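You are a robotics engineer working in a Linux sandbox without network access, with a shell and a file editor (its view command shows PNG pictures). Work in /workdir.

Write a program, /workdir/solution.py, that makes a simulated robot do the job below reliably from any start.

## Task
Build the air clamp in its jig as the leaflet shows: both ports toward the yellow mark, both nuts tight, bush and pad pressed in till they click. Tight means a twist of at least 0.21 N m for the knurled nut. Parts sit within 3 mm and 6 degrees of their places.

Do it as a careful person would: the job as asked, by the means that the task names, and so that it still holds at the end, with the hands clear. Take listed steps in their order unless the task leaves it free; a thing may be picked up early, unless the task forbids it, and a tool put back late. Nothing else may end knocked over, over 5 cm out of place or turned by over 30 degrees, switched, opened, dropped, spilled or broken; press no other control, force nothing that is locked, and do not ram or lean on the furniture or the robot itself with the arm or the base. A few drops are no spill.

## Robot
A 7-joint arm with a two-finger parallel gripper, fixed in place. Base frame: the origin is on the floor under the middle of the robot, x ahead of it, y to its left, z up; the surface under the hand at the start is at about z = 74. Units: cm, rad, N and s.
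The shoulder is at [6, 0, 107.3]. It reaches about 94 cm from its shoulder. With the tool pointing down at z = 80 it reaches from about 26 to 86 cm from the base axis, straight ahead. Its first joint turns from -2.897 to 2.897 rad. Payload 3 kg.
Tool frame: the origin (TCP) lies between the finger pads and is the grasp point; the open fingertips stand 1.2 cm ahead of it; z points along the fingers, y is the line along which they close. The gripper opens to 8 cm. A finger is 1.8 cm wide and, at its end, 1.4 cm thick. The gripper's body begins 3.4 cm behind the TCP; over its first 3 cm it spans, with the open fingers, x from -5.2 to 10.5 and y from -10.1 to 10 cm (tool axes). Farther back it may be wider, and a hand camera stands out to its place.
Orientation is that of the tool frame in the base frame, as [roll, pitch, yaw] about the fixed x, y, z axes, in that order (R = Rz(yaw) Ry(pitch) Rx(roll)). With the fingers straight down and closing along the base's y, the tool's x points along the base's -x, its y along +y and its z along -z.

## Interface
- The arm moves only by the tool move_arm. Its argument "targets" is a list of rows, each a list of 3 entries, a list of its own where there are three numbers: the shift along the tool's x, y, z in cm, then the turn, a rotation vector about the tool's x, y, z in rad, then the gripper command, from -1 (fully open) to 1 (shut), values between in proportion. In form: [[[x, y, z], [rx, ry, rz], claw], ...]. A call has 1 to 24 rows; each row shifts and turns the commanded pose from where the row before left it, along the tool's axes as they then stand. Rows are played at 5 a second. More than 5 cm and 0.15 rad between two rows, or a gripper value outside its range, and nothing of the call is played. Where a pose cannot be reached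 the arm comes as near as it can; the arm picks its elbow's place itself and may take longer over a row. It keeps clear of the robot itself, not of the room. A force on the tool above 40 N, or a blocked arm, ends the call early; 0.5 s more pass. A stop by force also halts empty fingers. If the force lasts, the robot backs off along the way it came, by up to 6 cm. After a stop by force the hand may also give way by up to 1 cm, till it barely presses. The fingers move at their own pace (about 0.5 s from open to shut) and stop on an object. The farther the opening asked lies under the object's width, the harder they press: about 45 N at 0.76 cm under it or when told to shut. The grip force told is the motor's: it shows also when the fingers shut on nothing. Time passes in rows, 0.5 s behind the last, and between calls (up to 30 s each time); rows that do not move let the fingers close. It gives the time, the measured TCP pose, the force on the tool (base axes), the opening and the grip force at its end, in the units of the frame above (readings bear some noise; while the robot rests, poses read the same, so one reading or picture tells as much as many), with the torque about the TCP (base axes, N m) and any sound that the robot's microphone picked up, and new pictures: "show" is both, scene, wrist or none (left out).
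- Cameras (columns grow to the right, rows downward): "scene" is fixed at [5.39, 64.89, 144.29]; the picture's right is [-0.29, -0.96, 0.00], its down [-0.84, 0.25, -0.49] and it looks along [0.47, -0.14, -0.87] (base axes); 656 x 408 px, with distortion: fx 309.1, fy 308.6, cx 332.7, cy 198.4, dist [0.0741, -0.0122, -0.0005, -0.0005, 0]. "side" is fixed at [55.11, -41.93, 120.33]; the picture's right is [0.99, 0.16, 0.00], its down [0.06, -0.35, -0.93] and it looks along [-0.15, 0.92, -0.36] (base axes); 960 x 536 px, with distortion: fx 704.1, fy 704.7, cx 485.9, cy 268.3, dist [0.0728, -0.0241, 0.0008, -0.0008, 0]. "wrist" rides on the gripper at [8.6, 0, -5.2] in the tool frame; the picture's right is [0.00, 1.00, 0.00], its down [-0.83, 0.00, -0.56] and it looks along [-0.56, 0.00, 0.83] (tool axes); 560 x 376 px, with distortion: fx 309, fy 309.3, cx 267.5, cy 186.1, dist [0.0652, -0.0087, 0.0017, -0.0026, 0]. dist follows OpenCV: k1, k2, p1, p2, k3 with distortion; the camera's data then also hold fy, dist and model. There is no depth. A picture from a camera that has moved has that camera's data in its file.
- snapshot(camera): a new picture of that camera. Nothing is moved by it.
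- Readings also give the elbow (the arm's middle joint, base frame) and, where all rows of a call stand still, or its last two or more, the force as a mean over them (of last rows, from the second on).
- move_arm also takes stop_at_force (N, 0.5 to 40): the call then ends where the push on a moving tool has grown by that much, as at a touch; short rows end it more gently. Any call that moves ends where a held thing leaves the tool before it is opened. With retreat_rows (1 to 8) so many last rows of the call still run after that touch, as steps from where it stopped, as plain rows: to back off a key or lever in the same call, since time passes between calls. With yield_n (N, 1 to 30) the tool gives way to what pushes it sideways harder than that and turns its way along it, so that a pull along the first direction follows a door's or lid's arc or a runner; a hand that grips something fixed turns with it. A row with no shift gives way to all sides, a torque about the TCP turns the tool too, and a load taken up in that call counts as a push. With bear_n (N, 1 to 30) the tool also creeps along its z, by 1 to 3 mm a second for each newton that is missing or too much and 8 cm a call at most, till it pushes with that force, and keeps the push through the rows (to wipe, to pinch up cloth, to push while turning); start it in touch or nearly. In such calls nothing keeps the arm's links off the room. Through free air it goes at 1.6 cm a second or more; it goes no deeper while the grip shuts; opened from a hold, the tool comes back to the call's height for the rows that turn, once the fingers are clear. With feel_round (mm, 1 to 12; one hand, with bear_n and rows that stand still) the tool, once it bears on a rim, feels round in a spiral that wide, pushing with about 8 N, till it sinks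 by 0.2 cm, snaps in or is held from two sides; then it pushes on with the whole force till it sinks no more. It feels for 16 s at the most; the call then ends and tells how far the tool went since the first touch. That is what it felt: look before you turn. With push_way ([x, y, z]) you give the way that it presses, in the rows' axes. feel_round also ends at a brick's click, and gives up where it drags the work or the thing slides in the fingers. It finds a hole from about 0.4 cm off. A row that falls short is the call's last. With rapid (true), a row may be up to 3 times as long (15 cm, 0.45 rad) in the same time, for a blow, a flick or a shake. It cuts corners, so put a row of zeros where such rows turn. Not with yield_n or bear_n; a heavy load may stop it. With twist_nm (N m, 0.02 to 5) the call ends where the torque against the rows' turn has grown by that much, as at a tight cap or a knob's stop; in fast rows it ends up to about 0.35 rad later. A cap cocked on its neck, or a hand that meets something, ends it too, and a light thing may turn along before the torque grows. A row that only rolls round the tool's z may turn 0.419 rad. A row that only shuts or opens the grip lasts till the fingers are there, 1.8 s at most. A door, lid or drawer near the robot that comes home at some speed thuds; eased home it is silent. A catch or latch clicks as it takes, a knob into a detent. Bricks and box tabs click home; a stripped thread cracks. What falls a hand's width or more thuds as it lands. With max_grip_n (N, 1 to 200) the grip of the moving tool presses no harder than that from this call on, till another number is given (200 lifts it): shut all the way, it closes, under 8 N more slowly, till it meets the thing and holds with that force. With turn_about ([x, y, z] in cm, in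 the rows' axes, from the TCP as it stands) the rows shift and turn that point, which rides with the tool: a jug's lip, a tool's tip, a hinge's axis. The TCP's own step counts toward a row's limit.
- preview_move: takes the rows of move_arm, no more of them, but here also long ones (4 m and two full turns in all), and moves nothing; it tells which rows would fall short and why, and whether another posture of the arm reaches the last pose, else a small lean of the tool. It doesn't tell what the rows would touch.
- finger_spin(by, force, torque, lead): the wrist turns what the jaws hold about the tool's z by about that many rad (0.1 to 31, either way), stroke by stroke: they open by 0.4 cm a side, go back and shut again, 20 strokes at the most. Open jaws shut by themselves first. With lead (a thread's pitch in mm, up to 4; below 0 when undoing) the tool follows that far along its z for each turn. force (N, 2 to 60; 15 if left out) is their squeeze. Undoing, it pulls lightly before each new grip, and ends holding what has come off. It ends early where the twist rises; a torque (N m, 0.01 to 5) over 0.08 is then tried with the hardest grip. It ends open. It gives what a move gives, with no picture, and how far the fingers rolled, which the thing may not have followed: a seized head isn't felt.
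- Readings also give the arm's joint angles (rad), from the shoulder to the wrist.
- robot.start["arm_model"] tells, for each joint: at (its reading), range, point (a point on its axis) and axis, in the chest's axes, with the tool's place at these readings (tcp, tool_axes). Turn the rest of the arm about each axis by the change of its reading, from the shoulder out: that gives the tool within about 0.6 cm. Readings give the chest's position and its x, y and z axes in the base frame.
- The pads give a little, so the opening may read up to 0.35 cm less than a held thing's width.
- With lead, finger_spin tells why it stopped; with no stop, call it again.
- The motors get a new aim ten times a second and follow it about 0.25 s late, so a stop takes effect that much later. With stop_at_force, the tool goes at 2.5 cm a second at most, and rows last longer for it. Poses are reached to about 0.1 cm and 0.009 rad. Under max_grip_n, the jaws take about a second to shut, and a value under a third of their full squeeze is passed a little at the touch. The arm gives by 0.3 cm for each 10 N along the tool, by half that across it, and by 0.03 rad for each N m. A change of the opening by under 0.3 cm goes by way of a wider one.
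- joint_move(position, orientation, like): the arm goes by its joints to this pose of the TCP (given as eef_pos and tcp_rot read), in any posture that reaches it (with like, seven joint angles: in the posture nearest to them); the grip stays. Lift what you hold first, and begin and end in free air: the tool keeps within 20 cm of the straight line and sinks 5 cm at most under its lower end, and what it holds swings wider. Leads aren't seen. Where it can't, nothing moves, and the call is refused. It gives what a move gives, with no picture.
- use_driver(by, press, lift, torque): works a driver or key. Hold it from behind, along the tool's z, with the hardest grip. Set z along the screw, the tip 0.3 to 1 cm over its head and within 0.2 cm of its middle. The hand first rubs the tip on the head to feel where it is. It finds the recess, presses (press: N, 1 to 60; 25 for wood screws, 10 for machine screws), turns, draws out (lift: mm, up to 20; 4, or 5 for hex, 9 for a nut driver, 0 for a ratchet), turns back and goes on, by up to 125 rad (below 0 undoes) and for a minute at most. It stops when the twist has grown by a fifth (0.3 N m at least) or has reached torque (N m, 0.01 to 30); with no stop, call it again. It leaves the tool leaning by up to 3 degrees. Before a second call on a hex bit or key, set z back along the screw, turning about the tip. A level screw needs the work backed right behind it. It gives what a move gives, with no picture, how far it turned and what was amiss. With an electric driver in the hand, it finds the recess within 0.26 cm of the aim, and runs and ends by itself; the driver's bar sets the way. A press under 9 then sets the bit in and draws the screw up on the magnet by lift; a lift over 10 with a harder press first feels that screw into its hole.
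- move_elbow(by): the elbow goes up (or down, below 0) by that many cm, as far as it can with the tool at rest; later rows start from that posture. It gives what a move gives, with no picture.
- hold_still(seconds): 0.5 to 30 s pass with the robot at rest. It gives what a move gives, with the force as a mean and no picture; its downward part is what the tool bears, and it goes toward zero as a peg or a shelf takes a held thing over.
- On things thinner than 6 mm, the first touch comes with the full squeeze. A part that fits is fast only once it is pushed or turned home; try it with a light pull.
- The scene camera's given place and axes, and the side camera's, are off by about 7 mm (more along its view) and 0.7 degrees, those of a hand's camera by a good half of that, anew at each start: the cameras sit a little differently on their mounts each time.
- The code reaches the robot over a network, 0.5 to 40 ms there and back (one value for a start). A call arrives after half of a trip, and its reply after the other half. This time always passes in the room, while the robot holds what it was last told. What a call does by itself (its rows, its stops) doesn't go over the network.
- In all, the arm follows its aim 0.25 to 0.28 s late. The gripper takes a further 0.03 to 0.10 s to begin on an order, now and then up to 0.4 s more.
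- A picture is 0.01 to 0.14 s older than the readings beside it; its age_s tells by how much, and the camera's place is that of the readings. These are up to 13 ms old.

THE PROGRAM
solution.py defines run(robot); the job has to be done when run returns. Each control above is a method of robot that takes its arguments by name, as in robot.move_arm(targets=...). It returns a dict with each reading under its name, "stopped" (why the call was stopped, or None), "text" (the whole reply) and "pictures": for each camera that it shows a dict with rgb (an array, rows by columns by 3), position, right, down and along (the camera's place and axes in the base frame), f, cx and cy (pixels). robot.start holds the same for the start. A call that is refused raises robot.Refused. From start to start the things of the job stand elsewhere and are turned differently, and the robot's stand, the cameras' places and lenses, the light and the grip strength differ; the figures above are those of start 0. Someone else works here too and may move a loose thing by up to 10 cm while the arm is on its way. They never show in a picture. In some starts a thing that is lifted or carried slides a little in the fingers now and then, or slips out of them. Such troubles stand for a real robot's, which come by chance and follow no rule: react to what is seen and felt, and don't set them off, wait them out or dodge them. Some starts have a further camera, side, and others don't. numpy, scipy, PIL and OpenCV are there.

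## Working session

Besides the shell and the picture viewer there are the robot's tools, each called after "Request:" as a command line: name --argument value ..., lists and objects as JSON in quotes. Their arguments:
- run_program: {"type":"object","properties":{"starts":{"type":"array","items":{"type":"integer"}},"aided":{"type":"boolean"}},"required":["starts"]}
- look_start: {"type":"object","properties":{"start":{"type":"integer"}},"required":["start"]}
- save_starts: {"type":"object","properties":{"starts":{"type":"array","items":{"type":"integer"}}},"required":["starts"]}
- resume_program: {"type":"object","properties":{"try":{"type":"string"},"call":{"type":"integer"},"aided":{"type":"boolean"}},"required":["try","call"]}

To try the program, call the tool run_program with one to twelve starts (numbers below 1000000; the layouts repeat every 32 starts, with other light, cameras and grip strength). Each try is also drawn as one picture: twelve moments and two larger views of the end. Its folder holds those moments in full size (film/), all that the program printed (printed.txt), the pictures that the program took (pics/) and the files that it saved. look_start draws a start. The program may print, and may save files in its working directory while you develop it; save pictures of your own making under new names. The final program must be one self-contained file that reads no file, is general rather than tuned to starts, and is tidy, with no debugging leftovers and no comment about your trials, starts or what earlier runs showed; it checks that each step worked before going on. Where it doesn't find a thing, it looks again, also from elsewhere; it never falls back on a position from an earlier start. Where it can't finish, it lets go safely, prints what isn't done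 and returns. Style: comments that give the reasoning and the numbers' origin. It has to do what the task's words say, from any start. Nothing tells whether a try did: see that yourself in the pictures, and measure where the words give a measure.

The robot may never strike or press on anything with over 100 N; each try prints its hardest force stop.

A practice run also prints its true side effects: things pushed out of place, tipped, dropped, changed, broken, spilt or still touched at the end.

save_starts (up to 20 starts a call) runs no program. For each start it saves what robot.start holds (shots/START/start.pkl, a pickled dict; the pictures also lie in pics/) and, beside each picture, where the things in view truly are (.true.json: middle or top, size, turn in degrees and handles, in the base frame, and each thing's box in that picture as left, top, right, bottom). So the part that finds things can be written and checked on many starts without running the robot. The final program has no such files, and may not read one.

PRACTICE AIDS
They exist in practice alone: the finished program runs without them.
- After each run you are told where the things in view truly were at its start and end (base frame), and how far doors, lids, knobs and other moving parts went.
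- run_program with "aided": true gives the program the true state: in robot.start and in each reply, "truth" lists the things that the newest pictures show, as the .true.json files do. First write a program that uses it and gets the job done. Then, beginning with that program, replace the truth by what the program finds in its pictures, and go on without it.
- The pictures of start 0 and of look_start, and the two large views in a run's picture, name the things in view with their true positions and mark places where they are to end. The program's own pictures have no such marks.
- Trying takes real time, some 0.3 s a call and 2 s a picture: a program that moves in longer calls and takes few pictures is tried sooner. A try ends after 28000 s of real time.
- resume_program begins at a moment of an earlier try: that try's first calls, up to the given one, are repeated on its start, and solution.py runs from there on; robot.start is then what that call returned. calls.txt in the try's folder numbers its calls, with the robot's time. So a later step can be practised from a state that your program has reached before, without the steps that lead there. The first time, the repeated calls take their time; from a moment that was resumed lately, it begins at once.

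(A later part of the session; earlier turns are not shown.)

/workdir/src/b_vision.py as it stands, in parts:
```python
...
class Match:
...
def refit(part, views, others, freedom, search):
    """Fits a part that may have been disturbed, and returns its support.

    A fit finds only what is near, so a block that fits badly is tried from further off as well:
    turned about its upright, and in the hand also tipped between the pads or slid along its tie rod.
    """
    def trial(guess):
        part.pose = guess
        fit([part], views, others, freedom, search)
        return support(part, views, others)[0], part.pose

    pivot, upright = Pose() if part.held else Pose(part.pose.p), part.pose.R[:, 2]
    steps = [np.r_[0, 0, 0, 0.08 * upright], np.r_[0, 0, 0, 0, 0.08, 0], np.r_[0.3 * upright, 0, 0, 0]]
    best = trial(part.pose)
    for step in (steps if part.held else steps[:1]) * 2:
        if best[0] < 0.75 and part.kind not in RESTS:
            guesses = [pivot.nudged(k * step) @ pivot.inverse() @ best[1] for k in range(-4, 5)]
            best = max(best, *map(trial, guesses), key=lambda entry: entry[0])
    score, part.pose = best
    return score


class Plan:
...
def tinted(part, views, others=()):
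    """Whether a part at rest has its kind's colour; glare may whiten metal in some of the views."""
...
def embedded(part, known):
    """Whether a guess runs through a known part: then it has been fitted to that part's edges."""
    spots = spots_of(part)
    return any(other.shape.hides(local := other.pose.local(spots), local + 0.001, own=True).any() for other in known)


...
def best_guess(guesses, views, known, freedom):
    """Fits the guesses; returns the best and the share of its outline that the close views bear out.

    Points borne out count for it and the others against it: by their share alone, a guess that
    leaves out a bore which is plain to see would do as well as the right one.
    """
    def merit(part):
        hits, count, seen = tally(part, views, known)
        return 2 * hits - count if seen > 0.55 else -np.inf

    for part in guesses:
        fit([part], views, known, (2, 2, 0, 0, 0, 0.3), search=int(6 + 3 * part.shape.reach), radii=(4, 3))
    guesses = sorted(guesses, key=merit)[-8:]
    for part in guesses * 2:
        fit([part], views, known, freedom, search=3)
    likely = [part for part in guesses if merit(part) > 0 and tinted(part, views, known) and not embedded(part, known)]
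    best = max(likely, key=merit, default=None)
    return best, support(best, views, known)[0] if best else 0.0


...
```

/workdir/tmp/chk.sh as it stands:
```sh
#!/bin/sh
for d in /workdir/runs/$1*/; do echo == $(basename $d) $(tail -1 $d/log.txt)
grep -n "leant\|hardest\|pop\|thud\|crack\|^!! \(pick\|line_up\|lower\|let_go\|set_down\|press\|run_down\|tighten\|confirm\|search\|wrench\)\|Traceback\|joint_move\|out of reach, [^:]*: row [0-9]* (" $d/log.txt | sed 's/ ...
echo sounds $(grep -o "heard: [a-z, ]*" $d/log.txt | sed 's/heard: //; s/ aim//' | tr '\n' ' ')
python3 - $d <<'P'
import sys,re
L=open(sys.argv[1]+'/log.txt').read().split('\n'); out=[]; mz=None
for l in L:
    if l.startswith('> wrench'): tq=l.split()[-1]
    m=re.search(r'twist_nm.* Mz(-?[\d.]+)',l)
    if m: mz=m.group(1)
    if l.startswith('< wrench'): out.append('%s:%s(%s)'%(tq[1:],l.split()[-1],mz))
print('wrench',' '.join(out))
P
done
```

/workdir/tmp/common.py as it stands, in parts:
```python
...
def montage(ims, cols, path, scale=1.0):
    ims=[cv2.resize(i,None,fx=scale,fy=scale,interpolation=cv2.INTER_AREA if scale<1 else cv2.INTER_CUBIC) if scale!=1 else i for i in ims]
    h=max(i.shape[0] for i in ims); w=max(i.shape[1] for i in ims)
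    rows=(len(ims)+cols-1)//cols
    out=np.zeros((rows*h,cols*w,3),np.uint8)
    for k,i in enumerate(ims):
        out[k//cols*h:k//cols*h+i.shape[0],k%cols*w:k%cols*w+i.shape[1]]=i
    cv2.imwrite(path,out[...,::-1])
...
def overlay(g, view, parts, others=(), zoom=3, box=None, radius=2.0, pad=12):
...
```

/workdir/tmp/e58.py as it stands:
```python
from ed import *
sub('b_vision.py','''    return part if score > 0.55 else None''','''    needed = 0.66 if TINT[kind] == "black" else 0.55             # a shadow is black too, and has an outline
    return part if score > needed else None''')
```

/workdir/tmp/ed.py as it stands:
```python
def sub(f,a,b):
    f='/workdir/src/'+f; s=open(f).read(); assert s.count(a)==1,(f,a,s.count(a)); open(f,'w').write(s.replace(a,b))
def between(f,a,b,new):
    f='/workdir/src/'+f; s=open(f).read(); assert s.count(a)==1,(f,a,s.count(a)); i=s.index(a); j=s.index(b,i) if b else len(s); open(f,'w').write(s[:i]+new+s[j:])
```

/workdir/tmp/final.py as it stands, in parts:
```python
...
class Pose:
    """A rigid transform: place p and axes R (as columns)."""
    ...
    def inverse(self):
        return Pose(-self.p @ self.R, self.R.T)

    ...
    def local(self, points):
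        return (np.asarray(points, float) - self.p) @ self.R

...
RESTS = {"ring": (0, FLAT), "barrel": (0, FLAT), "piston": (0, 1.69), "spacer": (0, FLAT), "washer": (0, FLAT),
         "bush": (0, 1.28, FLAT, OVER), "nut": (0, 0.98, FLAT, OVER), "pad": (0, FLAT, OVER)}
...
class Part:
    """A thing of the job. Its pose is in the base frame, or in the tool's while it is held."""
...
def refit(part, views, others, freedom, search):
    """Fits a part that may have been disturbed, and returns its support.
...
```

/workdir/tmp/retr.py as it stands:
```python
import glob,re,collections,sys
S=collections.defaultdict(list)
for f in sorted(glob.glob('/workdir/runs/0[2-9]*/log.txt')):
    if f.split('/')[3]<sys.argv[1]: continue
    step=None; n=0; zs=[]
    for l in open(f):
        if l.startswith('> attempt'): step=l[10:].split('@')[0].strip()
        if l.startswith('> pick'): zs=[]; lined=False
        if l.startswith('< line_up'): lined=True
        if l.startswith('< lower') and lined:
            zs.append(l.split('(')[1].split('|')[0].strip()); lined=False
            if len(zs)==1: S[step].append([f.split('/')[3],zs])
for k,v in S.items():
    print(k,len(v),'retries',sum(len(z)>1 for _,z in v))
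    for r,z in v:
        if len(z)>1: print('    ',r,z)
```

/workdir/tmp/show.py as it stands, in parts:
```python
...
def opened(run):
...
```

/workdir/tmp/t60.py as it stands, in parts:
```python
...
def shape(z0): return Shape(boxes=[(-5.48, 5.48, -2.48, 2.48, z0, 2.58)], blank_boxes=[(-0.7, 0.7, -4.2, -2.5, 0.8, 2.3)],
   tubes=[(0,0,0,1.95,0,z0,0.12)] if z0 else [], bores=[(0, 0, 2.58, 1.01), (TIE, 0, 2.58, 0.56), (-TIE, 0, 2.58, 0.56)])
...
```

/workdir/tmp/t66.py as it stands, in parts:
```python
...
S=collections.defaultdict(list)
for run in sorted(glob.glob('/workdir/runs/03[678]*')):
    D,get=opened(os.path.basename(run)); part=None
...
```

```bash
cd /workdir; tmp/chk.sh 039; python3 tmp/retr.py 039; grep -h "      tint" runs/039*/log.txt | awk '{print $2,$3,$4}' | sort | uniq -c; grep -H "      tint" runs/039*/log.txt | grep -v "1.0)" | sed 's/runs\///; s/\/log.txt: */ /' | head -60
```

```text
== 039_start116 cpu 47 calls 512 views 124
103: #46 t138 joint_move 0 -> -0.03 -10.76 109.01 h1.55 Mz0.01 op 3.41 
118:!! line_up stopped on the way: stopped in row 7: the held thing left the tool; the commanded pose is now the measured one
sounds snap snap
wrench .15:inf(0.02) .15:inf(0.02) .15:inf(0.03) .15:inf(0.06) .15:inf(0.13) .15:inf(0.03) .15:0.02(0.07) .15:inf(0.10) .15:0.02(-0.12) .15:0.26(-0.07) .30:0.04(-0.13) .30:1.1(-0.15) .30:0.04(-0.10) .30:0.07(-0.16)
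== 039_start117 cpu 31 calls 554 views 125
194: #91 t227 joint_move 0 -> -3.47 -21.32 109.03 h1.41 Mz0.01 op 3.37 
sounds snap snap
wrench .15:inf(-0.03) .15:inf(0.02) .15:inf(0.00) .15:inf(0.04) .15:0.79(-0.02) .15:inf(-0.02) .15:0.02(-0.09) .15:inf(0.07) .15:0.24(-0.12) .15:0.66(-0.02) .30:0.27(-0.10) .30:0.71(-0.07) .30:0.28(-0.02) .30:0.22(0.04) .30:0.26(0.03) .30:0.24(-0.12) .22:0.24(-0.12) .22:0.22(-0.10)
== 039_start118 cpu 48 calls 563 views 146
79: #42 t115 move_arm 8 -> 4.95 -1.03 92.85 op 0.00 heard: thud | stopped in row 7: the held thing left the tool; the commanded pose is now the measur
80:!! line_up stopped on the way: stopped in row 7: the held thing left the tool; the commanded pose is now the measured one
217:!! line_up the piston touched something above its place
593:!! pick the nut slipped out
sounds thud snap snap
wrench .15:inf(-0.02) .15:inf(-0.01) .15:inf(-0.01) .15:inf(0.05) .15:inf(0.01) .15:inf(0.03) .15:0.69(-0.09) .15:1.17(0.03) .30:0.07(-0.07) .30:0.64(-0.07) .30:0.08(-0.06) .30:0.15(-0.09)
== 039_start119 cpu 34 calls 529 views 124
107: #48 t129 joint_move 0 -> -1.27 -16.00 108.92 h1.47 Mz-0.02 op 3.47 
485:!! pick the nut is not where it was
sounds snap snap
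wrench .15:inf(0.00) .15:inf(-0.01) .15:inf(0.03) .15:inf(0.04) .15:inf(0.00) .15:inf(-0.01) .15:0.75(-0.01) .15:inf(0.12) .15:0.02(-0.16) .15:0.35(-0.09) .30:0.17(-0.14) .30:0.9(-0.11) .30:0.18(-0.13) .30:0.41(-0.05) .30:0.18(-0.14) .30:0.03(-0.07)
== 039_start120 cpu 33 calls 476 views 117
107: #50 t134 joint_move 0 -> 0.59 -10.85 108.95 h1.63 Mz0.01 op 3.35 
sounds snap snap
wrench .15:inf(-0.01) .15:inf(0.03) .15:1.01(-0.04) .15:1.13(-0.09) .30:0.03(-0.07) .30:0.47(-0.02) .30:0.0(0.01) .30:0.04(-0.02)
== 039_start121 cpu 32 calls 557 views 123
135: #60 t165 joint_move 0 -> -4.18 -17.24 108.96 h1.33 Mz0.02 op 3.44 
267:!! pick the ring is not where it was
sounds snap snap
wrench .15:inf(0.02) .15:inf(0.02) .15:inf(-0.02) .15:inf(0.02) .15:inf(0.01) .15:inf(-0.04) .15:inf(0.04) .15:inf(0.02) .15:inf(-0.03) .15:inf(0.00) .15:0.37(-0.01) .15:inf(0.10) .15:0.01(-0.12) .15:0.71(-0.06) .30:0.18(-0.09) .30:0.77(-0.05) .30:0.19(-0.16) .30:0.29(-0.16) .30:0.19(-0.14) .30:0.31(-0.11) .22:0.15(-0.12) .22:0.02(-0.10)
== 039_start122 cpu 32 calls 489 views 111
105: #47 t139 joint_move 0 -> -0.28 -10.75 109.00 h1.55 Mz0.02 op 3.41 
sounds snap snap
wrench .15:inf(0.00) .15:inf(-0.04) .15:inf(0.00) .15:inf(-0.02) .15:inf(-0.01) .15:inf(-0.03) .15:inf(0.04) .15:inf(0.02) .15:inf(0.03) .15:inf(0.02) .15:inf(0.15) .15:0.18(0.08) .15:0.13(-0.09) .15:0.11(-0.10) .30:0.37(-0.13) .30:0.34(-0.08) .30:0.02(-0.09) .30:0.37(-0.12) .30:0.04(-0.08) .30:0.02(-0.07)
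== 039_start123 cpu 30 calls 451 views 115
117: #50 t138 joint_move 0 -> -1.46 -15.96 109.00 h1.48 Mz-0.01 op 3.40 
sounds snap snap
wrench .15:inf(-0.01) .15:inf(-0.03) .15:inf(-0.03) .15:inf(-0.06) .15:inf(0.03) .15:inf(0.00) .15:0.54(-0.04) .15:0.19(-0.11) .30:0.22(-0.18) .30:0.34(-0.14) .30:0.04(-0.10) .30:0.04(-0.11)
rear block 8 retries 0
first ring 8 retries 0
barrel 8 retries 0
piston 9 retries 0
spacer 8 retries 0
second ring 8 retries 0
front block 8 retries 1
     039_start116 ['0.02 -0.02 87.52', '0.04 0.01 84.42']
bush 8 retries 1
     039_start123 ['-0.02 -0.08 87.00', '-0.10 0.01 85.60']
first washer 8 retries 1
     039_start119 ['-4.41 -0.01 88.02', '-4.37 -0.09 87.94', '-4.31 -0.05 87.62']
second washer 8 retries 0
first nut 8 retries 0
second nut 8 retries 0
pad 8 retries 1
     039_start118 ['-0.11 0.05 90.75', '-0.11 0.04 90.73', '-0.08 0.02 90.02']
      8 bush 1 True
      8 front block 1
     16 nut 1 True
      8 pad 1 True
      8 rear block 1
     16 ring 1 True
      8 ring 2 True
     16 washer 1 True
039_start116 tint rear block 1 True (8, 0.88)
039_start116 tint ring 1 True (6, 0.83)
039_start116 tint ring 2 True (15, 0.93)
039_start116 tint bush 1 True (8, 0.88)
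039_start117 tint rear block 1 True (8, 0.88)
039_start117 tint ring 1 True (3, 0.33)
039_start117 tint ring 2 True (13, 0.85)
039_start117 tint bush 1 True (8, 0.62)
039_start118 tint rear block 1 True (8, 0.88)
039_start118 tint ring 1 True (3, 0.67)
039_start118 tint ring 2 True (12, 0.92)
039_start118 tint bush 1 True (9, 0.78)
039_start119 tint rear block 1 True (8, 0.88)
039_start119 tint bush 1 True (9, 0.89)
039_start120 tint rear block 1 True (8, 0.88)
039_start120 tint bush 1 True (8, 0.62)
039_start121 tint rear block 1 True (8, 0.88)
039_start121 tint ring 1 True (3, 0.33)
039_start121 tint ring 2 True (12, 0.83)
039_start121 tint bush 1 True (9, 0.67)
039_start122 tint rear block 1 True (8, 0.88)
039_start123 tint ring 1 True (3, 0.67)
039_start123 tint ring 2 True (12, 0.92)
039_start123 tint bush 1 True (8, 0.62)
```

View /workdir/runs/039_start118/film.png

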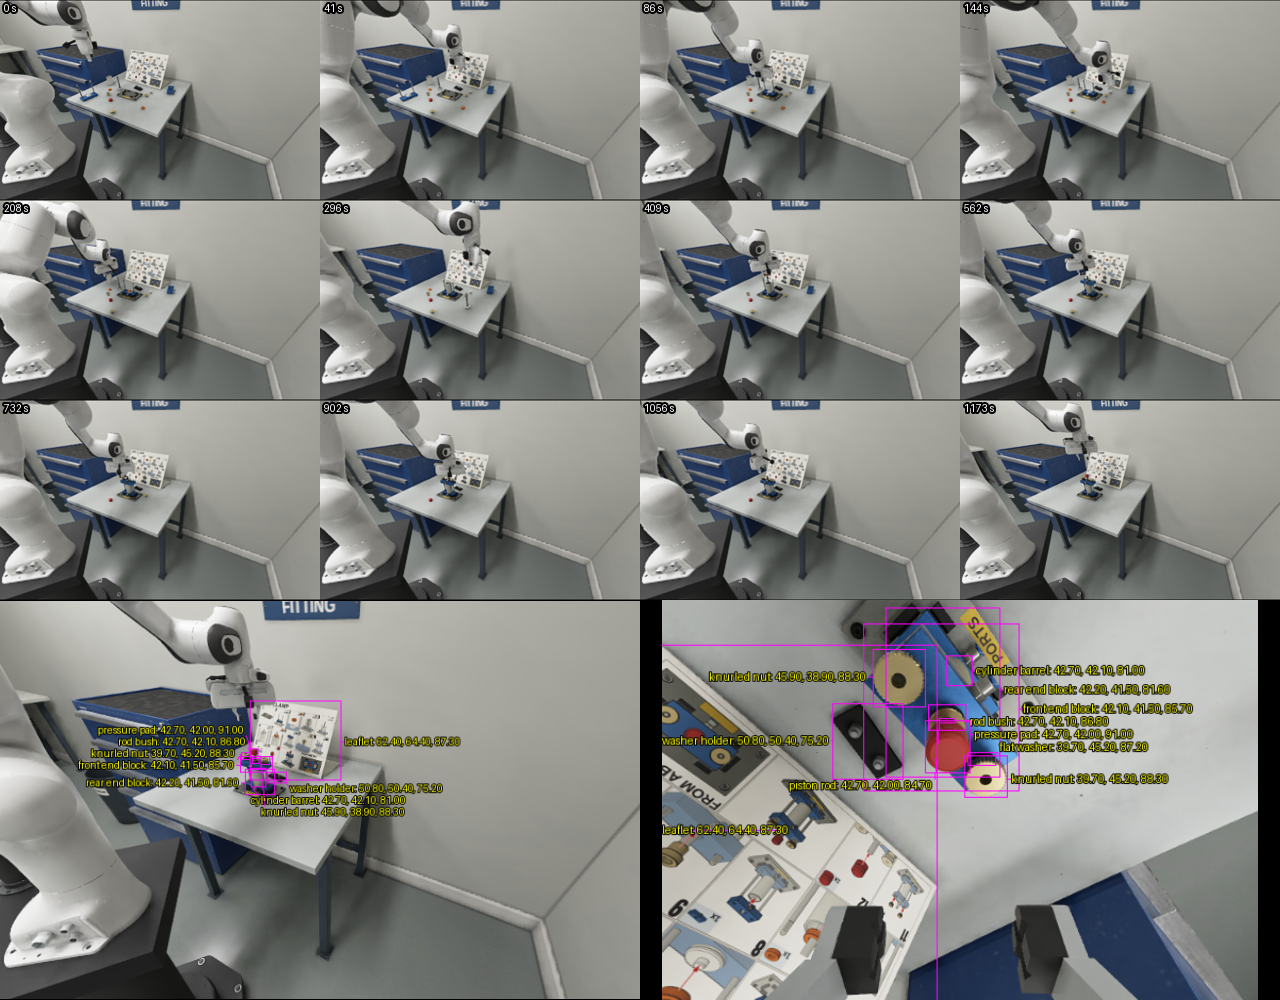

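```bash
cd /workdir; sed -n 188,290p runs/039_start118/log.txt | cut -c1-230
```

```text
   #96 t232 move_arm 17 {'stop_at_force': 10.0, 'show': 'wrist'} -> -0.01 0.09 89.57  F[ 0. -0. -0.]  op 5.26  aim[-0.06 -0.06  0.08]
> confirm barrel 
      fit v39/1 barrel (0.03 0.06 76.98 | yaw 0.0 tilt 0.0 0.0) d[ 0.04  0.02 -0.03] sup 0.96/0.79 
> attempt piston @96
> make_room piston 0.25 
< make_room  
> pick piston 
   #97 t233 move_arm 2  -> -0.05 0.10 91.87  F[ 0. -0.  0.]  op 5.26  aim[-0.03 -0.07  0.13]
   #98 t235 move_arm 6  -> -13.96 3.63 92.00  F[ 0.  0. -1.]  op 2.75  aim[ 0.12 -0.17  0.  ]
   #99 t236 move_arm 4 {'show': 'wrist'} -> -13.93 3.63 92.02  F[-1. -0. -1.]  op 2.75  aim[ 0.09 -0.17 -0.02]
      fit v40/1 piston (-13.76 3.48 74.00 | yaw 46.5 tilt 0.0 0.0) d[ 0.07 -0.04  0.  ] sup 0.77/1.00 
   #100 t241 move_arm 21 {'stop_at_force': 6.0, 'show': 'wrist'} -> -13.66 3.39 84.97  F[-1.  1.  0.]  op 2.75  aim[-0.11  0.08  0.03]
      fit v41/2 piston (-13.77 3.48 74.00 | yaw 46.6 tilt 0.0 0.0) d[-0.  0.  0.] sup 0.85/0.80 
   #101 t242 move_arm 3  -> -13.80 3.44 85.00  F[ 0. -1. -0.]  op 2.75  aim[-0.04  0.1   0.03]
   #102 t244 move_arm 3  -> -13.79 3.43 84.99  F[ 0. -0.  0.]  op 1.19  aim[-0.05  0.11  0.04]
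   #103 t245 move_arm 7 {'show': 'wrist'} -> -13.74 3.40 87.96  F[ 0.  0. -1.]  op 1.16  aim[-0.1   0.13  0.07]
      fit v42/1 piston (-13.00 3.36 76.89 | yaw 46.7 tilt -3.9 0.2) d[0.72 0.05 0.08] sup 0.58/0.71 hand [ 0.72 -0.01 11.07]
      fit v42/1 piston (-13.62 3.40 76.97 | yaw 46.6 tilt -0.2 -0.1) d[ 0.09  0.04 -0.  ] sup 0.51/0.71 hand [ 0.09 -0.01 10.99]
< pick held (-13.62 3.40 76.97 | yaw 46.6 tilt -0.2 -0.1) 
> line_up 87.98 barrel 
   #104 t247 move_arm 7  -> -13.78 3.43 102.87  F[ 0. -0. -2.]  op 1.16  aim[-0.06  0.11  0.09]
   #105 t249 move_arm 7  -> 0.14 0.05 102.86  F[-0. -1. -0.]  op 1.16  aim[-0.16  0.05  0.1 ]
   #106 t251 move_arm 6 {'show': 'wrist'} -> 0.07 -0.01 98.91  F[ 0.  0. -2.]  op 1.16  aim[-0.09  0.11  0.05]
      fit v43/1 piston (0.50 -0.36 87.51 | yaw 10.4 tilt -1.9 1.4) d[ 0.49 -0.03  0.41] sup 0.64/0.79 hand [ 0.58 -0.04 11.4 ]
      fit v43/1 piston (0.14 -0.08 87.92 | yaw 10.3 tilt -0.1 0.0) d[ 0.04 -0.01 -0.  ] sup 0.61/0.72 hand [ 0.12 -0.03 10.99]
      fit v43/1 barrel (-0.01 0.04 76.98 | yaw -0.0 tilt 0.0 0.0) d[-0.04  0.01  0.  ] sup 0.82/0.49 
< line_up held (0.50 -0.36 87.51 | yaw 10.4 tilt -1.9 1.4) 
> line_up 85.28 barrel 
   #107 t253 move_arm 11 {'stop_at_force': 6.0, 'show': 'wrist'} -> -0.01 0.05 97.85  F[0. 0. 0.]  op 1.17 stopped in row 5: the force on the tool changed by as much as was asked; the commanded pose now lies on the row's line, as 
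!! line_up the piston touched something above its place
> recover 
> empty_hand 
   #108 t254 move_arm 3  -> -0.01 0.05 97.85  F[ 1. -0. -1.]  op 1.16  aim[-0.    0.01  0.  ]
> set_down 
   #109 t255 move_arm 3  -> -0.09 0.09 101.94  F[-1.  0. -2.]  op 1.16  aim[ 0.08 -0.02  0.06]
   #110 t258 move_arm 13  -> 22.05 -9.03 101.93  F[ 1. -1. -1.]  op 1.16  aim[-0.07 -0.06  0.07]
   #111 t261 move_arm 13 {'show': 'wrist'} -> 21.88 -9.14 87.36  F[ 0.  0. -2.]  op 1.16  aim[0.1  0.05 0.07]
      fit v44/1 piston (21.88 -9.10 75.77 | yaw -61.5 tilt -0.3 -0.4) d[-0.15  0.04  0.18] sup 0.60/0.82 hand [ 0.42 -0.   11.58]
      fit v44/1 piston (21.85 -9.18 75.94 | yaw -61.5 tilt -0.1 -0.0) d[-0.07  0.04  0.  ] sup 0.64/0.78 hand [ 0.51  0.   11.4 ]
> lower 73.61 4.00 
   #112 t263 move_arm 14 {'stop_at_force': 4.0} -> 21.93 -9.06 86.94  F[ 0. -0. -0.]  op 1.17 stopped in row 4: the force on the tool changed by as much as was asked; the commanded pose now lies on the row's line, as far along as 
< lower held (21.89 -9.10 75.52 | yaw -61.5 tilt -0.1 -0.0) True
> let_go 0.50 
   #113 t264 move_arm 2  -> 21.93 -9.06 86.95  F[0. 0. 0.]  op 2.18  aim[-0.01 -0.07 -0.01]
   #114 t268 move_arm 17 {'stop_at_force': 10.0, 'show': 'wrist'} -> 21.96 -9.06 92.06  F[ 0.  1. -1.]  op 2.18  aim[-0.05 -0.06 -0.12]
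> examine piston 
   #115 t269 move_arm 4  -> 21.93 -9.17 97.36  F[-1.  1. -0.]  op 2.18  aim[-0.01  0.04 -0.07]
   #116 t272 move_arm 11  -> 15.84 -10.36 97.35  F[-0. -0. -0.]  op 8.01  aim[-0.11  0.04 -0.06]
   #117 t273 move_arm 4 {'show': 'wrist'} -> 15.85 -10.36 97.34  F[-1.  0.  1.]  op 8.01  aim[-0.13  0.04 -0.05]
   #118 t274 move_arm 2  -> 15.85 -10.36 97.34  F[-1. -0.  0.]  op 8.01  aim[-0.04  0.01 -0.02]
   #119 t279 move_arm 19  -> 25.08 -14.52 97.35  F[1. 0. 0.]  op 8.01  aim[-0.05  0.04 -0.06]
   #120 t280 move_arm 4 {'show': 'wrist'} -> 25.07 -14.51 97.34  F[ 0. -1.  0.]  op 8.01  aim[-0.04  0.03 -0.05]
   #121 t281 move_arm 2  -> 25.07 -14.51 97.34  F[-0.  0.  0.]  op 8.01  aim[-0.01  0.01 -0.02]
   #122 t285 move_arm 19  -> 25.84 -4.21 97.31  F[ 0. -0.  0.]  op 8.01  aim[ 0.11 -0.11 -0.02]
   #123 t287 move_arm 4 {'show': 'wrist'} -> 25.84 -4.21 97.33  F[-1. -1. -0.]  op 8.01  aim[ 0.11 -0.11 -0.04]
< examine ('piston', '(22.06 -8.52 74.00 | yaw 136.0 tilt 0.0 0.0)', 'tilt 0.00 az 0.00') v47
> search 
   #124 t296 move_arm 3  -> 25.66 -4.31 103.93  F[ 0.  0. -1.]  op 8.01  aim[0.22 0.06 0.07]
   #125 t301 move_arm 24  -> 11.77 -6.26 104.02  F[ 0. -0.  0.]  op 8.01  aim[ 0.02 -0.02 -0.02]
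   #126 t303 move_arm 4 {'show': 'wrist'} -> 11.32 -6.37 104.01  F[ 1. -0.  0.]  op 8.01  aim[ 0.03 -0.05 -0.01]
   #127 t305 move_arm 7 {'show': 'wrist'} -> 0.78 -11.76 104.17  F[ 1. -1.  0.]  op 8.01  aim[ 0.01 -0.16 -0.17]
   #128 t307 move_arm 7 {'show': 'wrist'} -> -10.38 -7.82 104.08  F[-0.  0.  0.]  op 8.01  aim[-0.04 -0.04 -0.08]
      find [] -> []
   #129 t308 move_arm 1  -> -10.39 -7.82 104.08  F[ 0. -0.  0.]  op 8.01  aim[ 0.   -0.01 -0.02]
> make_room piston 0.25 
< make_room  
> pick piston 
   #130 t309 move_arm 2  -> -10.39 -7.82 104.08  F[ 0. -1.  1.]  op 8.01  aim[ 0.   -0.01 -0.02]
   #131 t312 move_arm 12  -> 22.15 -8.78 94.02  F[ 0. -0. -1.]  op 2.76  aim[-0.09  0.26 -0.02]
   #132 t313 move_arm 5 {'show': 'wrist'} -> 22.11 -8.79 92.02  F[ 1.  0. -0.]  op 2.76  aim[-0.05  0.26 -0.02]
      fit v51/1 piston (22.00 -8.52 74.00 | yaw 135.9 tilt 0.0 0.0) d[-0.04  0.04  0.  ] sup 0.87/1.00 
   #133 t318 move_arm 21 {'stop_at_force': 6.0, 'show': 'wrist'} -> 22.02 -8.53 84.83  F[-0. -0.  0.]  op 2.76  aim[-0.01  0.    0.17]
      fit v52/2 piston (22.02 -8.54 74.00 | yaw 135.8 tilt 0.0 0.0) d[-0.   -0.02  0.  ] sup 0.87/0.80 
   #134 t319 move_arm 3  -> 22.03 -8.52 84.95  F[0. 1. 0.]  op 2.76  aim[-0.02 -0.01  0.17]
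   #135 t321 move_arm 3  -> 22.03 -8.52 84.95  F[1. 1. 0.]  op 1.20  aim[-0.02 -0.01  0.17]
   #136 t323 move_arm 7 {'show': 'wrist'} -> 22.04 -8.60 87.99  F[ 0.  0. -1.]  op 1.20  aim[-0.04  0.07  0.13]
      fit v53/1 piston (22.04 -8.58 76.99 | yaw 135.8 tilt 0.3 -0.9) d[-0.03 -0.03  0.06] sup 0.90/0.72 hand [-0.02  0.01 11.  ]
      fit v53/1 piston (22.06 -8.62 77.04 | yaw 135.8 tilt -0.1 -0.1) d[ 0.   -0.03  0.  ] sup 0.93/0.70 hand [ 0.02  0.01 10.95]
< pick held (22.06 -8.62 77.04 | yaw 135.8 tilt -0.1 -0.1) 
> line_up 87.98 barrel 
   #137 t325 move_arm 7  -> 21.93 -8.53 102.67  F[ 0.  0. -2.]  op 1.20  aim[0.08 0.   0.25]
   #138 t327 move_arm 9  -> -0.07 -0.02 102.73  F[ 0.  0. -2.]  op 1.20  aim[0.05 0.08 0.19]
   #139 t329 move_arm 6 {'show': 'wrist'} -> -0.02 -0.03 98.70  F[ 0. -0. -1.]  op 1.20  aim[-0.    0.09  0.22]
      fit v54/1 piston (0.00 -0.02 87.76 | yaw 159.6 tilt 0.0 -0.3) d[ 0.   -0.01 -0.01] sup 0.93/0.70 hand [ 0.02  0.   10.94]
      fit v54/1 piston (-0.00 -0.02 87.75 | yaw 159.6 tilt -0.0 -0.2) d[-0.   -0.01  0.  ] sup 0.93/0.70 hand [ 0.02  0.   10.95]
      fit v54/1 barrel (-0.00 0.02 76.98 | yaw -0.0 tilt 0.0 0.0) d[-0.   -0.01  0.  ] sup 0.88/0.56 
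< line_up held (-0.00 -0.02 87.75 | yaw 159.6 tilt -0.0 -0.2) 
> line_up 85.28 barrel 
   #140 t332 move_arm 12 {'stop_at_force': 6.0, 'show': 'wrist'} -> -0.03 0.12 96.23  F[-0.  0. -1.]  op 1.20  aim[ 0.02 -0.07 -0.01]
      fit v55/1 piston (0.04 0.05 85.29 | yaw 159.6 tilt -0.0 -0.0) d[ 0.   -0.01 -0.01] sup 0.91/0.70 hand [ 0.02 -0.   10.94]
      fit v55/1 piston (0.04 0.05 85.28 | yaw 159.6 tilt -0.3 0.2) d[-0. -0.  0.] sup 0.94/0.70 hand [ 0.02 -0.   10.95]
      fit v55/2 barrel (-0.00 0.02 76.98 | yaw -0.0 tilt 0.0 0.0) d[-0.01 -0.    0.  ] sup 0.83/0.53 
< line_up held (0.04 0.05 85.28 | yaw 159.6 tilt -0.3 0.2) 
> lower 77.98 6.00 
   #141 t337 move_arm 24 {'stop_at_force': 6.0} -> -0.08 0.11 90.76  F[ 0.  0. -2.]  op 1.20  aim[ 0.07 -0.05 -0.17]
   #142 t340 move_arm 11 {'stop_at_force': 6.0} -> -0.03 0.14 89.33  F[-0. -0.  1.]  op 1.20 stopped in row 10: the force on the tool changed by as much as was asked; the commanded pose now lies on the row's line, as far along as 
< lower held (0.04 0.07 78.38 | yaw 159.6 tilt -0.3 0.2) True
> let_go 0.30 
   #143 t341 move_arm 2  -> -0.03 0.14 89.33  F[-0.  1.  0.]  op 1.75  aim[ 0.02 -0.08  0.  ]
   #144 t345 move_arm 17 {'stop_at_force': 10.0, 'show': 'wrist'} -> -0.07 0.13 94.28  F[ 0. -0.  0.]  op 1.75  aim[ 0.07 -0.07  0.05]
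> confirm piston 
      fit v56/1 piston (0.02 0.04 78.38 | yaw -0.0 tilt 0.0 0.0) d[ 0.03 -0.    0.01] sup 0.76/0.57 
> attempt spacer @144
```

```bash
cd /workdir/tmp; cat > t76.py <<'E'
from show import *
D,get=opened('039_start118')
ims=[]
for n in (42,43):
    view,fits,others=get(n); others=[o for o in others if not o.held]
    k,_,p,R=[x for x in D['views'][42]['parts'] if x[1]][0]
    for dz in np.arange(0,2.7,0.3):
        part=Part(k,Pose(p,R)); part.held=True; b=part.pose
        part.pose=part.pose@Pose((0,0,-dz))
        s=refit(part,[view],others,(0.3,0.3,0.3,0.1,0.1,0.05),16)
        print(n,'%.1f'%dz,b.local(part.pose.p),'tilt %.2f sup %.2f'%((b.inverse()@part.pose).tilt,s))
        if abs(dz)<0.01 or abs(dz-1.8)<0.01: ims.append(overlay(g,view,[part],others,zoom=1.4,box=(130,0,430,376)))
montage(ims,4,'o.png')
E
python3 t76.py; cd ..; grep -h "hand \[" runs/03[6-9]*/log.txt | awk 'NR%2==0{k=$3; if($4=="block")k=k$4; for(i=1;i<=NF;i++) if($i=="sup"){split($(i+1),a,"/"); n[k]++; if(a[1]<0.75) m[k]++; if(a[1]<0.65) l[k]++}} END{for(k in n) print k,n[k],m[k]+0,l[k]+0}'
```

```text
42 0.0 [ 0.42 -0.58 -0.08] tilt 0.07 sup 0.58
42 0.3 [ 0.29 -0.39 -0.62] tilt 0.04 sup 0.59
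42 0.6 [ 0.23 -0.3  -0.9 ] tilt 0.03 sup 0.58
42 0.9 [ 0.2  -0.27 -1.03] tilt 0.03 sup 0.60
42 1.2 [ 0.09 -0.15 -1.42] tilt 0.01 sup 0.68
42 1.5 [ 0.02 -0.06 -1.71] tilt 0.01 sup 0.69
42 1.8 [-0.   -0.03 -1.88] tilt 0.00 sup 0.87
42 2.1 [-0.03  0.01 -1.99] tilt 0.00 sup 0.87
42 2.4 [-0.13  0.12 -2.31] tilt 0.02 sup 0.80
42 2.7 [-0.18  0.17 -2.48] tilt 0.03 sup 0.83
43 0.0 [ 0.36 -0.45 -0.43] tilt 0.04 sup 0.65
43 0.3 [ 0.31 -0.39 -0.63] tilt 0.04 sup 0.69
43 0.6 [ 0.24 -0.31 -0.91] tilt 0.03 sup 0.69
43 0.9 [ 0.19 -0.26 -1.07] tilt 0.02 sup 0.65
43 1.2 [ 0.13 -0.19 -1.31] tilt 0.02 sup 0.64
43 1.5 [ 0.02 -0.05 -1.75] tilt 0.00 sup 0.81
43 1.8 [-0.01 -0.02 -1.85] tilt 0.01 sup 0.84
43 2.1 [-0.05  0.01 -2.  ] tilt 0.01 sup 0.80
43 2.4 [-0.11  0.07 -2.23] tilt 0.01 sup 0.78
43 2.7 [-0.16  0.14 -2.43] tilt 0.02 sup 0.74
spacer 116 3 0
barrel 123 6 1
pad 136 17 4
nut 272 15 3
washer 249 19 4
frontblock 170 13 7
piston 123 4 3
bush 116 0 0
ring 250 10 1
rearblock 160 46 43
```

View /workdir/tmp/o.png

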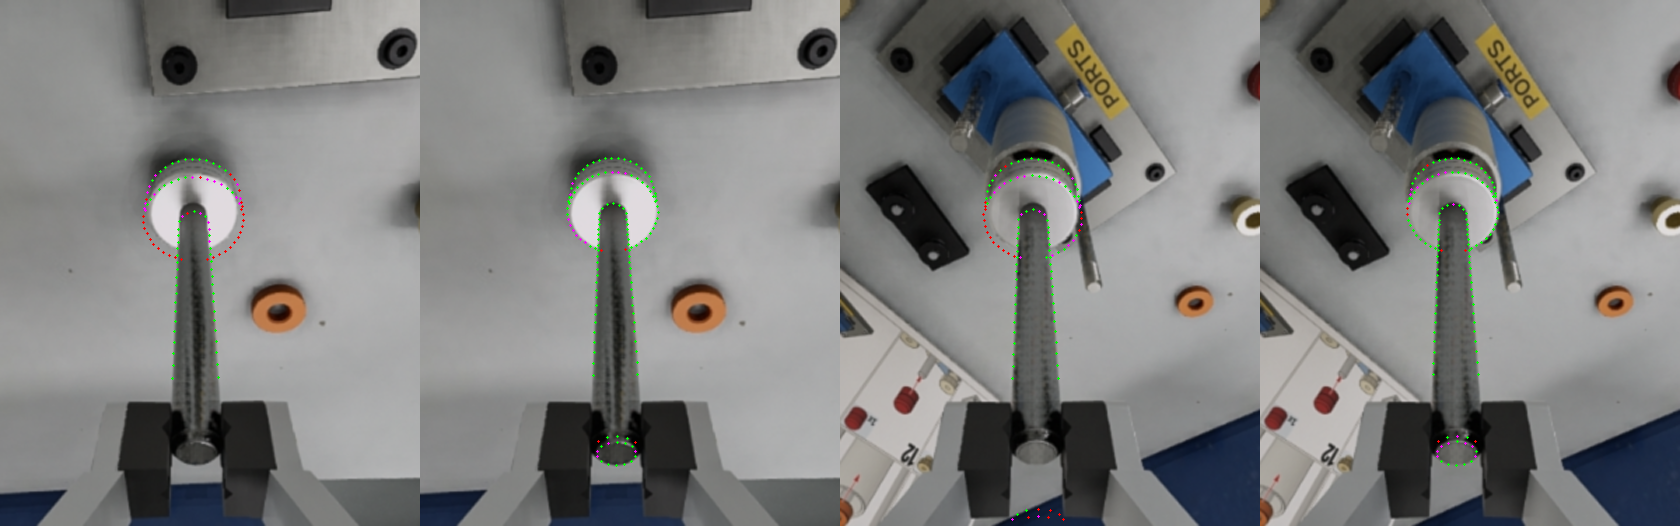

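```bash
cd /workdir/tmp; cat > e59.py <<'E'
from ed import *
between('b_vision.py','''    A fit finds only what is near, so a block''','''    def trial(guess):''','''    A fit finds only what is near, so a large part that fits badly is tried from further off as well:
    a block turned about its upright or tipped between the pads, any of them slid along its axis in the hand.
    """
''')
between('b_vision.py','''    steps = [np.r_[0, 0, 0, 0.08 * upright]''','''            guesses = [pivot.nudged''','''    turn, tip, slide = np.r_[0, 0, 0, 0.08 * upright], np.r_[0, 0, 0, 0, 0.08, 0], np.r_[0.3 * upright, 0, 0, 0]
    block, large = part.kind not in RESTS, bool(part.shape.reach > 3.0)
    steps = [turn] * block + [tip] * (block and part.held) + [slide] * (large and part.held)
    best = trial(part.pose)
    for step in steps * 2:
        if best[0] < 0.75:
''')
sub('b_vision.py','''    likely = [part for part in guesses if merit(part) > 0 and tinted(part, views, known) and not embedded(part, known)]
''','''    likely = [part for part in guesses
              if merit(part) > 0 and tinted(part, views, known) and not embedded(part, known)]
''')
E
python3 e59.py; sed -i "s/03\[678\]\*/039*/" t66.py; python3 t66.py
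```

```text
039_start118 42 piston adopt: move [-0.04  0.02 -2.08] tilt 0.02 sup 0.86 gain 0.35
039_start118 89 washer adopt: move [0.05 0.01 0.13] tilt 0.07 sup 0.97 gain 0.31
039_start118 97 washer adopt: move [-0.09 -0.09 -0.11] tilt 0.03 sup 0.98 gain 0.19
039_start119 69 washer adopt: move [-0.06  0.07  0.01] tilt 0.09 sup 0.91 gain 0.16
039_start119 121 pad adopt: move [ 0.04  0.06 -0.02] tilt 0.04 sup 0.79 gain 0.15
039_start120 33 piston adopt: move [-0.05  0.17 -0.21] tilt 0.03 sup 0.85 gain 0.10
039_start120 77 washer adopt: move [-0.09  0.01  0.01] tilt 0.09 sup 0.94 gain 0.18
039_start121 37 piston adopt: move [-0.03  0.12 -0.19] tilt 0.02 sup 0.91 gain 0.07
039_start121 78 washer adopt: move [-0.04  0.12  0.07] tilt 0.09 sup 0.83 gain 0.17
039_start122 107 pad adopt: move [ 0.01  0.06 -0.35] tilt 0.02 sup 0.94 gain 0.33
039_start123 75 washer adopt: move [ 0.11 -0.01  0.04] tilt 0.08 sup 0.97 gain 0.16
barrel 25 sup mean 0.93 min 0.78 gain mean 0.000 p90 0.01 max 0.05
bush 24 sup mean 0.95 min 0.87 gain mean -0.001 p90 0.01 max 0.02
nut 50 sup mean 0.95 min 0.88 gain mean 0.001 p90 0.03 max 0.04
pad 24 sup mean 0.92 min 0.78 gain mean 0.009 p90 0.03 max 0.11
piston 24 sup mean 0.88 min 0.75 gain mean 0.009 p90 0.07 max 0.10
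ring 49 sup mean 0.89 min 0.75 gain mean -0.016 p90 0.02 max 0.06
spacer 24 sup mean 0.91 min 0.83 gain mean -0.001 p90 0.02 max 0.03
washer 46 sup mean 0.89 min 0.72 gain mean 0.019 p90 0.08 max 0.13
```

```bash
cd /workdir; for s in 120 121; do awk '/> attempt piston/,/> attempt spacer/' runs/039_start$s/log.txt | grep -v "#" | cut -c1-170; done; awk '/> attempt pad/,/> withdraw/' runs/039_start118/log.txt | cut -c1-190
```

```text
> attempt piston @70
> make_room piston 0.25 
< make_room  
> pick piston 
      fit v31/1 piston (-11.55 -13.87 73.99 | yaw 46.2 tilt 0.0 0.0) d[-0.01 -0.09  0.  ] sup 0.86/1.00 
      fit v32/2 piston (-11.55 -13.86 73.99 | yaw 46.3 tilt 0.0 0.0) d[0.01 0.   0.  ] sup 0.85/0.82 
      fit v33/1 piston (-11.56 -13.74 76.75 | yaw 46.3 tilt 1.3 -0.7) d[-0.18 -0.01  0.21] sup 0.85/0.74 hand [-0.22  0.03 11.25]
      fit v33/1 piston (-11.41 -13.82 76.96 | yaw 46.3 tilt 0.0 -0.1) d[-0.  0.  0.] sup 0.75/0.72 hand [-0.04  0.04 11.04]
< pick held (-11.56 -13.74 76.75 | yaw 46.3 tilt 1.3 -0.7) 
> line_up 87.97 barrel 
      fit v34/1 piston (-0.00 -0.08 88.11 | yaw 30.3 tilt 0.0 -0.4) d[-0.01 -0.02 -0.03] sup 0.89/0.74 hand [-0.22  0.01 11.22]
      fit v34/1 piston (-0.01 -0.09 88.09 | yaw 30.3 tilt -0.2 -0.2) d[-0.01 -0.01 -0.  ] sup 0.88/0.74 hand [-0.23  0.01 11.25]
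      fit v34/1 barrel (-0.03 -0.07 76.97 | yaw -0.0 tilt 0.0 0.0) d[ 0.01 -0.02  0.  ] sup 0.95/0.54 
< line_up held (-0.01 -0.09 88.09 | yaw 30.3 tilt -0.2 -0.2) 
> line_up 85.27 barrel 
      fit v35/1 piston (0.06 -0.12 85.51 | yaw 30.3 tilt 0.3 -0.5) d[ 0.03  0.   -0.08] sup 0.89/0.74 hand [-0.2   0.02 11.17]
      fit v35/1 piston (0.05 -0.10 85.43 | yaw 30.3 tilt -0.1 -0.2) d[0. 0. 0.] sup 0.88/0.74 hand [-0.23  0.01 11.25]
      fit v35/2 barrel (-0.03 -0.06 76.97 | yaw -0.0 tilt 0.0 0.0) d[0.01 0.01 0.  ] sup 0.89/0.54 
< line_up held (0.02 -0.03 85.35 | yaw 30.3 tilt -0.1 -0.2) 
> lower 77.97 6.00 
< lower held (-0.04 0.04 78.22 | yaw 30.3 tilt 0.1 -0.3) True
> let_go 0.30 
> confirm piston 
      fit v36/1 piston (-0.01 -0.05 78.38 | yaw 0.0 tilt 0.0 0.0) d[ 0.02 -0.01  0.  ] sup 0.76/0.59 
> attempt spacer @88
> attempt piston @74
> make_room piston 0.25 
< make_room  
> pick piston 
      fit v35/1 piston (-26.79 -7.38 73.99 | yaw 44.0 tilt 0.0 0.0) d[ 0.03 -0.06  0.  ] sup 0.83/1.00 
      fit v36/2 piston (-26.78 -7.40 73.99 | yaw 44.2 tilt 0.0 0.0) d[-0.01 -0.01  0.  ] sup 0.88/0.80 
      fit v37/1 piston (-26.92 -7.25 76.77 | yaw 44.2 tilt 0.9 -0.4) d[-0.13 -0.01  0.19] sup 0.91/0.72 hand [-0.19  0.05 11.2 ]
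      fit v37/1 piston (-26.78 -7.32 76.96 | yaw 44.2 tilt -0.0 0.1) d[ 0.02 -0.01  0.  ] sup 0.83/0.71 hand [-0.04  0.05 11.01]
< pick held (-26.92 -7.25 76.77 | yaw 44.2 tilt 0.9 -0.4) 
> line_up 87.99 barrel 
      fit v38/1 piston (0.17 -0.03 88.17 | yaw 20.5 tilt -0.3 -0.0) d[ 0.08 -0.02 -0.2 ] sup 0.91/0.71 hand [-0.12  0.03 11.  ]
      fit v38/1 piston (0.11 0.03 87.97 | yaw 20.5 tilt -0.0 -0.2) d[-0.01 -0.01 -0.  ] sup 0.81/0.72 hand [-0.2   0.04 11.2 ]
      fit v38/1 barrel (0.01 -0.04 76.99 | yaw -0.0 tilt 0.0 0.0) d[0.03 0.   0.  ] sup 0.89/0.55 
< line_up held (0.11 0.03 87.97 | yaw 20.5 tilt -0.0 -0.2) 
> line_up 85.29 barrel 
      fit v39/1 piston (0.05 -0.13 85.49 | yaw 20.5 tilt -0.3 0.1) d[ 0.09 -0.01 -0.2 ] sup 0.92/0.71 hand [-0.11  0.03 11.  ]
      fit v39/1 piston (-0.00 -0.07 85.29 | yaw 20.5 tilt -0.1 -0.2) d[ 0.   -0.01  0.  ] sup 0.87/0.72 hand [-0.2   0.03 11.2 ]
      fit v39/2 barrel (-0.01 -0.06 76.99 | yaw -0.0 tilt 0.0 0.0) d[-0.02 -0.    0.  ] sup 0.82/0.54 
< line_up held (-0.00 -0.07 85.29 | yaw 20.5 tilt -0.1 -0.2) 
> lower 77.99 6.00 
< lower held (-0.07 -0.01 78.22 | yaw 20.5 tilt -0.1 -0.2) False
> let_go 0.30 
> confirm piston 
      fit v40/1 piston (0.00 -0.08 78.39 | yaw 0.0 tilt 0.0 0.0) d[-0.01 -0.02 -0.  ] sup 0.80/0.57 
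> attempt spacer @89
> attempt pad @541
> make_room pad 0.25 
< make_room  
> pick pad 
   #542 t1130 move_arm 2  -> 4.43 0.01 94.74  F[ 0.  0. -0.]  op 3.92  aim[0.   0.01 0.09]
   #543 t1132 move_arm 7  -> -7.55 -13.44 93.90  F[ 1. -1.  0.]  op 3.88  aim[-0.11  0.07  0.1 ]
   #544 t1135 move_arm 11 {'show': 'wrist'} -> -7.54 -13.48 82.83  F[ 0. -0. -0.]  op 3.88  aim[-0.12  0.11 -0.03]
      fit v138/1 pad (-7.64 -13.37 74.00 | yaw 44.5 tilt 0.0 0.0) d[ 0.01 -0.01  0.  ] sup 0.94/1.00 
   #545 t1140 move_arm 21 {'stop_at_force': 6.0, 'show': 'wrist'} -> -7.65 -13.33 75.79  F[-0. -1.  1.]  op 3.88  aim[ 0.   -0.03  0.01]
      fit v139/2 pad (-7.66 -13.37 74.00 | yaw 44.1 tilt 0.0 0.0) d[-0.01  0.01  0.  ] sup 0.99/1.00 
   #546 t1141 move_arm 3  -> -7.65 -13.33 75.78  F[ 0. -0. -1.]  op 2.49  aim[ 0.   -0.03  0.02]
   #547 t1143 move_arm 7 {'show': 'wrist'} -> -7.62 -13.20 78.70  F[0. 0. 1.]  op 2.49  aim[-0.02 -0.16  0.1 ]
      fit v140/1 pad (-7.65 -13.24 76.92 | yaw 44.1 tilt -0.1 0.0) d[-0.01 -0.01  0.  ] sup 0.95/0.70 hand [-0.03  0.01  1.78]
      fit v140/1 pad (-7.65 -13.24 76.92 | yaw 44.1 tilt -0.0 0.0) d[-0.01 -0.01  0.  ] sup 0.97/0.70 hand [-0.03  0.01  1.78]
< pick held (-7.65 -13.24 76.92 | yaw 44.1 tilt -0.0 0.0) 
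> line_up 93.98 piston 
   #548 t1145 move_arm 8  -> -7.53 -13.32 95.65  F[ 0. -0.  1.]  op 2.49  aim[-0.11 -0.05  0.11]
   #549 t1148 move_arm 12  -> 0.00 0.11 95.46  F[ 0. -0. -0.]  op 2.49  aim[-0.   -0.09  0.3 ]
   #550 t1150 move_arm 4 {'show': 'wrist'} -> -0.00 0.10 95.45  F[-1. -0. -1.]  op 2.49  aim[ 0.   -0.08  0.31]
      fit v141/1 pad (-0.06 0.11 93.67 | yaw -20.7 tilt 0.2 0.2) d[-0.  0.  0.] sup 0.95/0.70 hand [-0.03  0.01  1.78]
      fit v141/1 pad (-0.05 0.11 93.67 | yaw -20.7 tilt 0.2 0.1) d[0. 0. 0.] sup 0.95/0.70 hand [-0.03  0.01  1.78]
      fit v141/1 piston (-0.09 0.03 78.38 | yaw -0.0 tilt 0.0 0.0) d[-0.04  0.03  0.  ] sup 0.72/0.28 
< line_up held (-0.05 0.11 93.67 | yaw -20.7 tilt 0.2 0.1) 
> line_up 91.28 piston 
   #551 t1152 move_arm 11 {'stop_at_force': 6.0, 'show': 'wrist'} -> -0.01 0.07 93.14  F[-0. -1. -1.]  op 2.52  aim[-0.04 -0.05 -0.08]
      fit v142/1 pad (-0.06 0.07 91.37 | yaw -20.7 tilt 0.3 0.3) d[ 0.01  0.01 -0.  ] sup 0.95/0.72 hand [-0.02  0.02  1.77]
      fit v142/1 pad (-0.06 0.07 91.36 | yaw -20.7 tilt 0.2 0.2) d[ 0.  0. -0.] sup 0.94/0.72 hand [-0.03  0.01  1.78]
      fit v142/2 piston (-0.10 0.04 78.38 | yaw -0.0 tilt 0.0 0.0) d[-0.    0.01  0.  ] sup 0.75/0.08 
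< line_up held (-0.06 0.07 91.36 | yaw -20.7 tilt 0.2 0.2) 
> lower 89.58 6.00 
   #552 t1154 move_arm 12 {'stop_at_force': 6.0} -> -0.06 0.04 92.53  F[-0.  0.  0.]  op 2.49 stopped in row 5: the force on the tool changed by as much as was asked; the commanded pose now 
< lower held (-0.11 0.05 90.75 | yaw -20.7 tilt 0.2 0.2) True
   #553 t1156 move_arm 5 {'stop_at_force': 15.0} -> -0.06 0.04 93.38  F[-0.  1.  0.]  op 2.49  aim[ 0.01 -0.03 -0.02]
> line_up 91.28 piston 
   #554 t1157 move_arm 5 {'stop_at_force': 6.0, 'show': 'wrist'} -> -0.07 0.04 92.99  F[-0.  0. -0.]  op 2.50  aim[ 0.02 -0.02  0.07]
      fit v143/1 pad (-0.12 0.04 91.22 | yaw -20.7 tilt 0.3 0.4) d[ 0.01  0.01 -0.  ] sup 0.92/0.71 hand [-0.02  0.02  1.77]
      fit v143/1 pad (-0.12 0.05 91.21 | yaw -20.7 tilt 0.2 0.2) d[ 0.  0. -0.] sup 0.92/0.71 hand [-0.03  0.02  1.78]
      fit v143/3 piston (-0.10 0.04 78.38 | yaw -0.0 tilt 0.0 0.0) d[-0.  0.  0.] sup 0.50/0.08 
< line_up held (-0.12 0.05 91.21 | yaw -20.7 tilt 0.2 0.2) 
> lower 89.58 7.00 
   #555 t1159 move_arm 11 {'stop_at_force': 7.0} -> -0.07 0.04 92.51  F[1. 1. 0.]  op 2.50 stopped in row 6: the force on the tool changed by as much as was asked; the commanded pose now lie
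< lower held (-0.11 0.04 90.73 | yaw -20.7 tilt 0.2 0.2) True
   #556 t1160 move_arm 5 {'stop_at_force': 15.0} -> -0.05 0.04 93.34  F[-1.  1.  0.]  op 2.50  aim[-0.01 -0.02  0.02]
> line_up 91.28 piston 
   #557 t1162 move_arm 5 {'stop_at_force': 6.0, 'show': 'wrist'} -> -0.00 -0.03 93.01  F[-0. -0. -0.]  op 2.50  aim[-0.02  0.02  0.05]
      fit v144/1 pad (-0.04 -0.04 91.24 | yaw -20.7 tilt -0.3 0.8) d[ 0.02  0.   -0.01] sup 0.92/0.71 hand [-0.01  0.02  1.77]
      fit v144/1 pad (-0.05 -0.02 91.23 | yaw -20.7 tilt 0.1 0.3) d[0. 0. 0.] sup 0.94/0.71 hand [-0.02  0.02  1.78]
      fit v144/4 piston (-0.10 0.04 78.38 | yaw -0.0 tilt 0.0 0.0) d[-0. -0.  0.] sup 0.50/0.07 
< line_up held (-0.05 -0.02 91.23 | yaw -20.7 tilt 0.1 0.3) 
> lower 89.58 8.00 
   #558 t1164 move_arm 11 {'stop_at_force': 8.0} -> -0.03 0.02 91.80  F[-1. -1.  1.]  op 2.50 heard: snap | stopped in row 10: the force on the tool changed by as much as was asked; the comm
< lower held (-0.08 0.02 90.02 | yaw -20.7 tilt 0.1 0.3) True
> press_home 0.60 
> let_go 
   #559 t1166 move_arm 2  -> -0.03 0.02 91.80  F[ 0.  0. -0.]  op 3.19  aim[ 0.01 -0.02  0.  ]
   #560 t1170 move_arm 17 {'stop_at_force': 10.0, 'show': 'wrist'} -> 0.02 0.09 96.80  F[ 0. -0.  1.]  op 3.19  aim[-0.04 -0.09  0.  ]
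> confirm pad 
      fit v145/1 pad (-0.07 -0.02 89.97 | yaw -0.0 tilt 0.0 0.0) d[-0.02 -0.06 -0.01] sup 0.95/1.00 
      tint pad 1 True (10, 1.0)
> withdraw 
```

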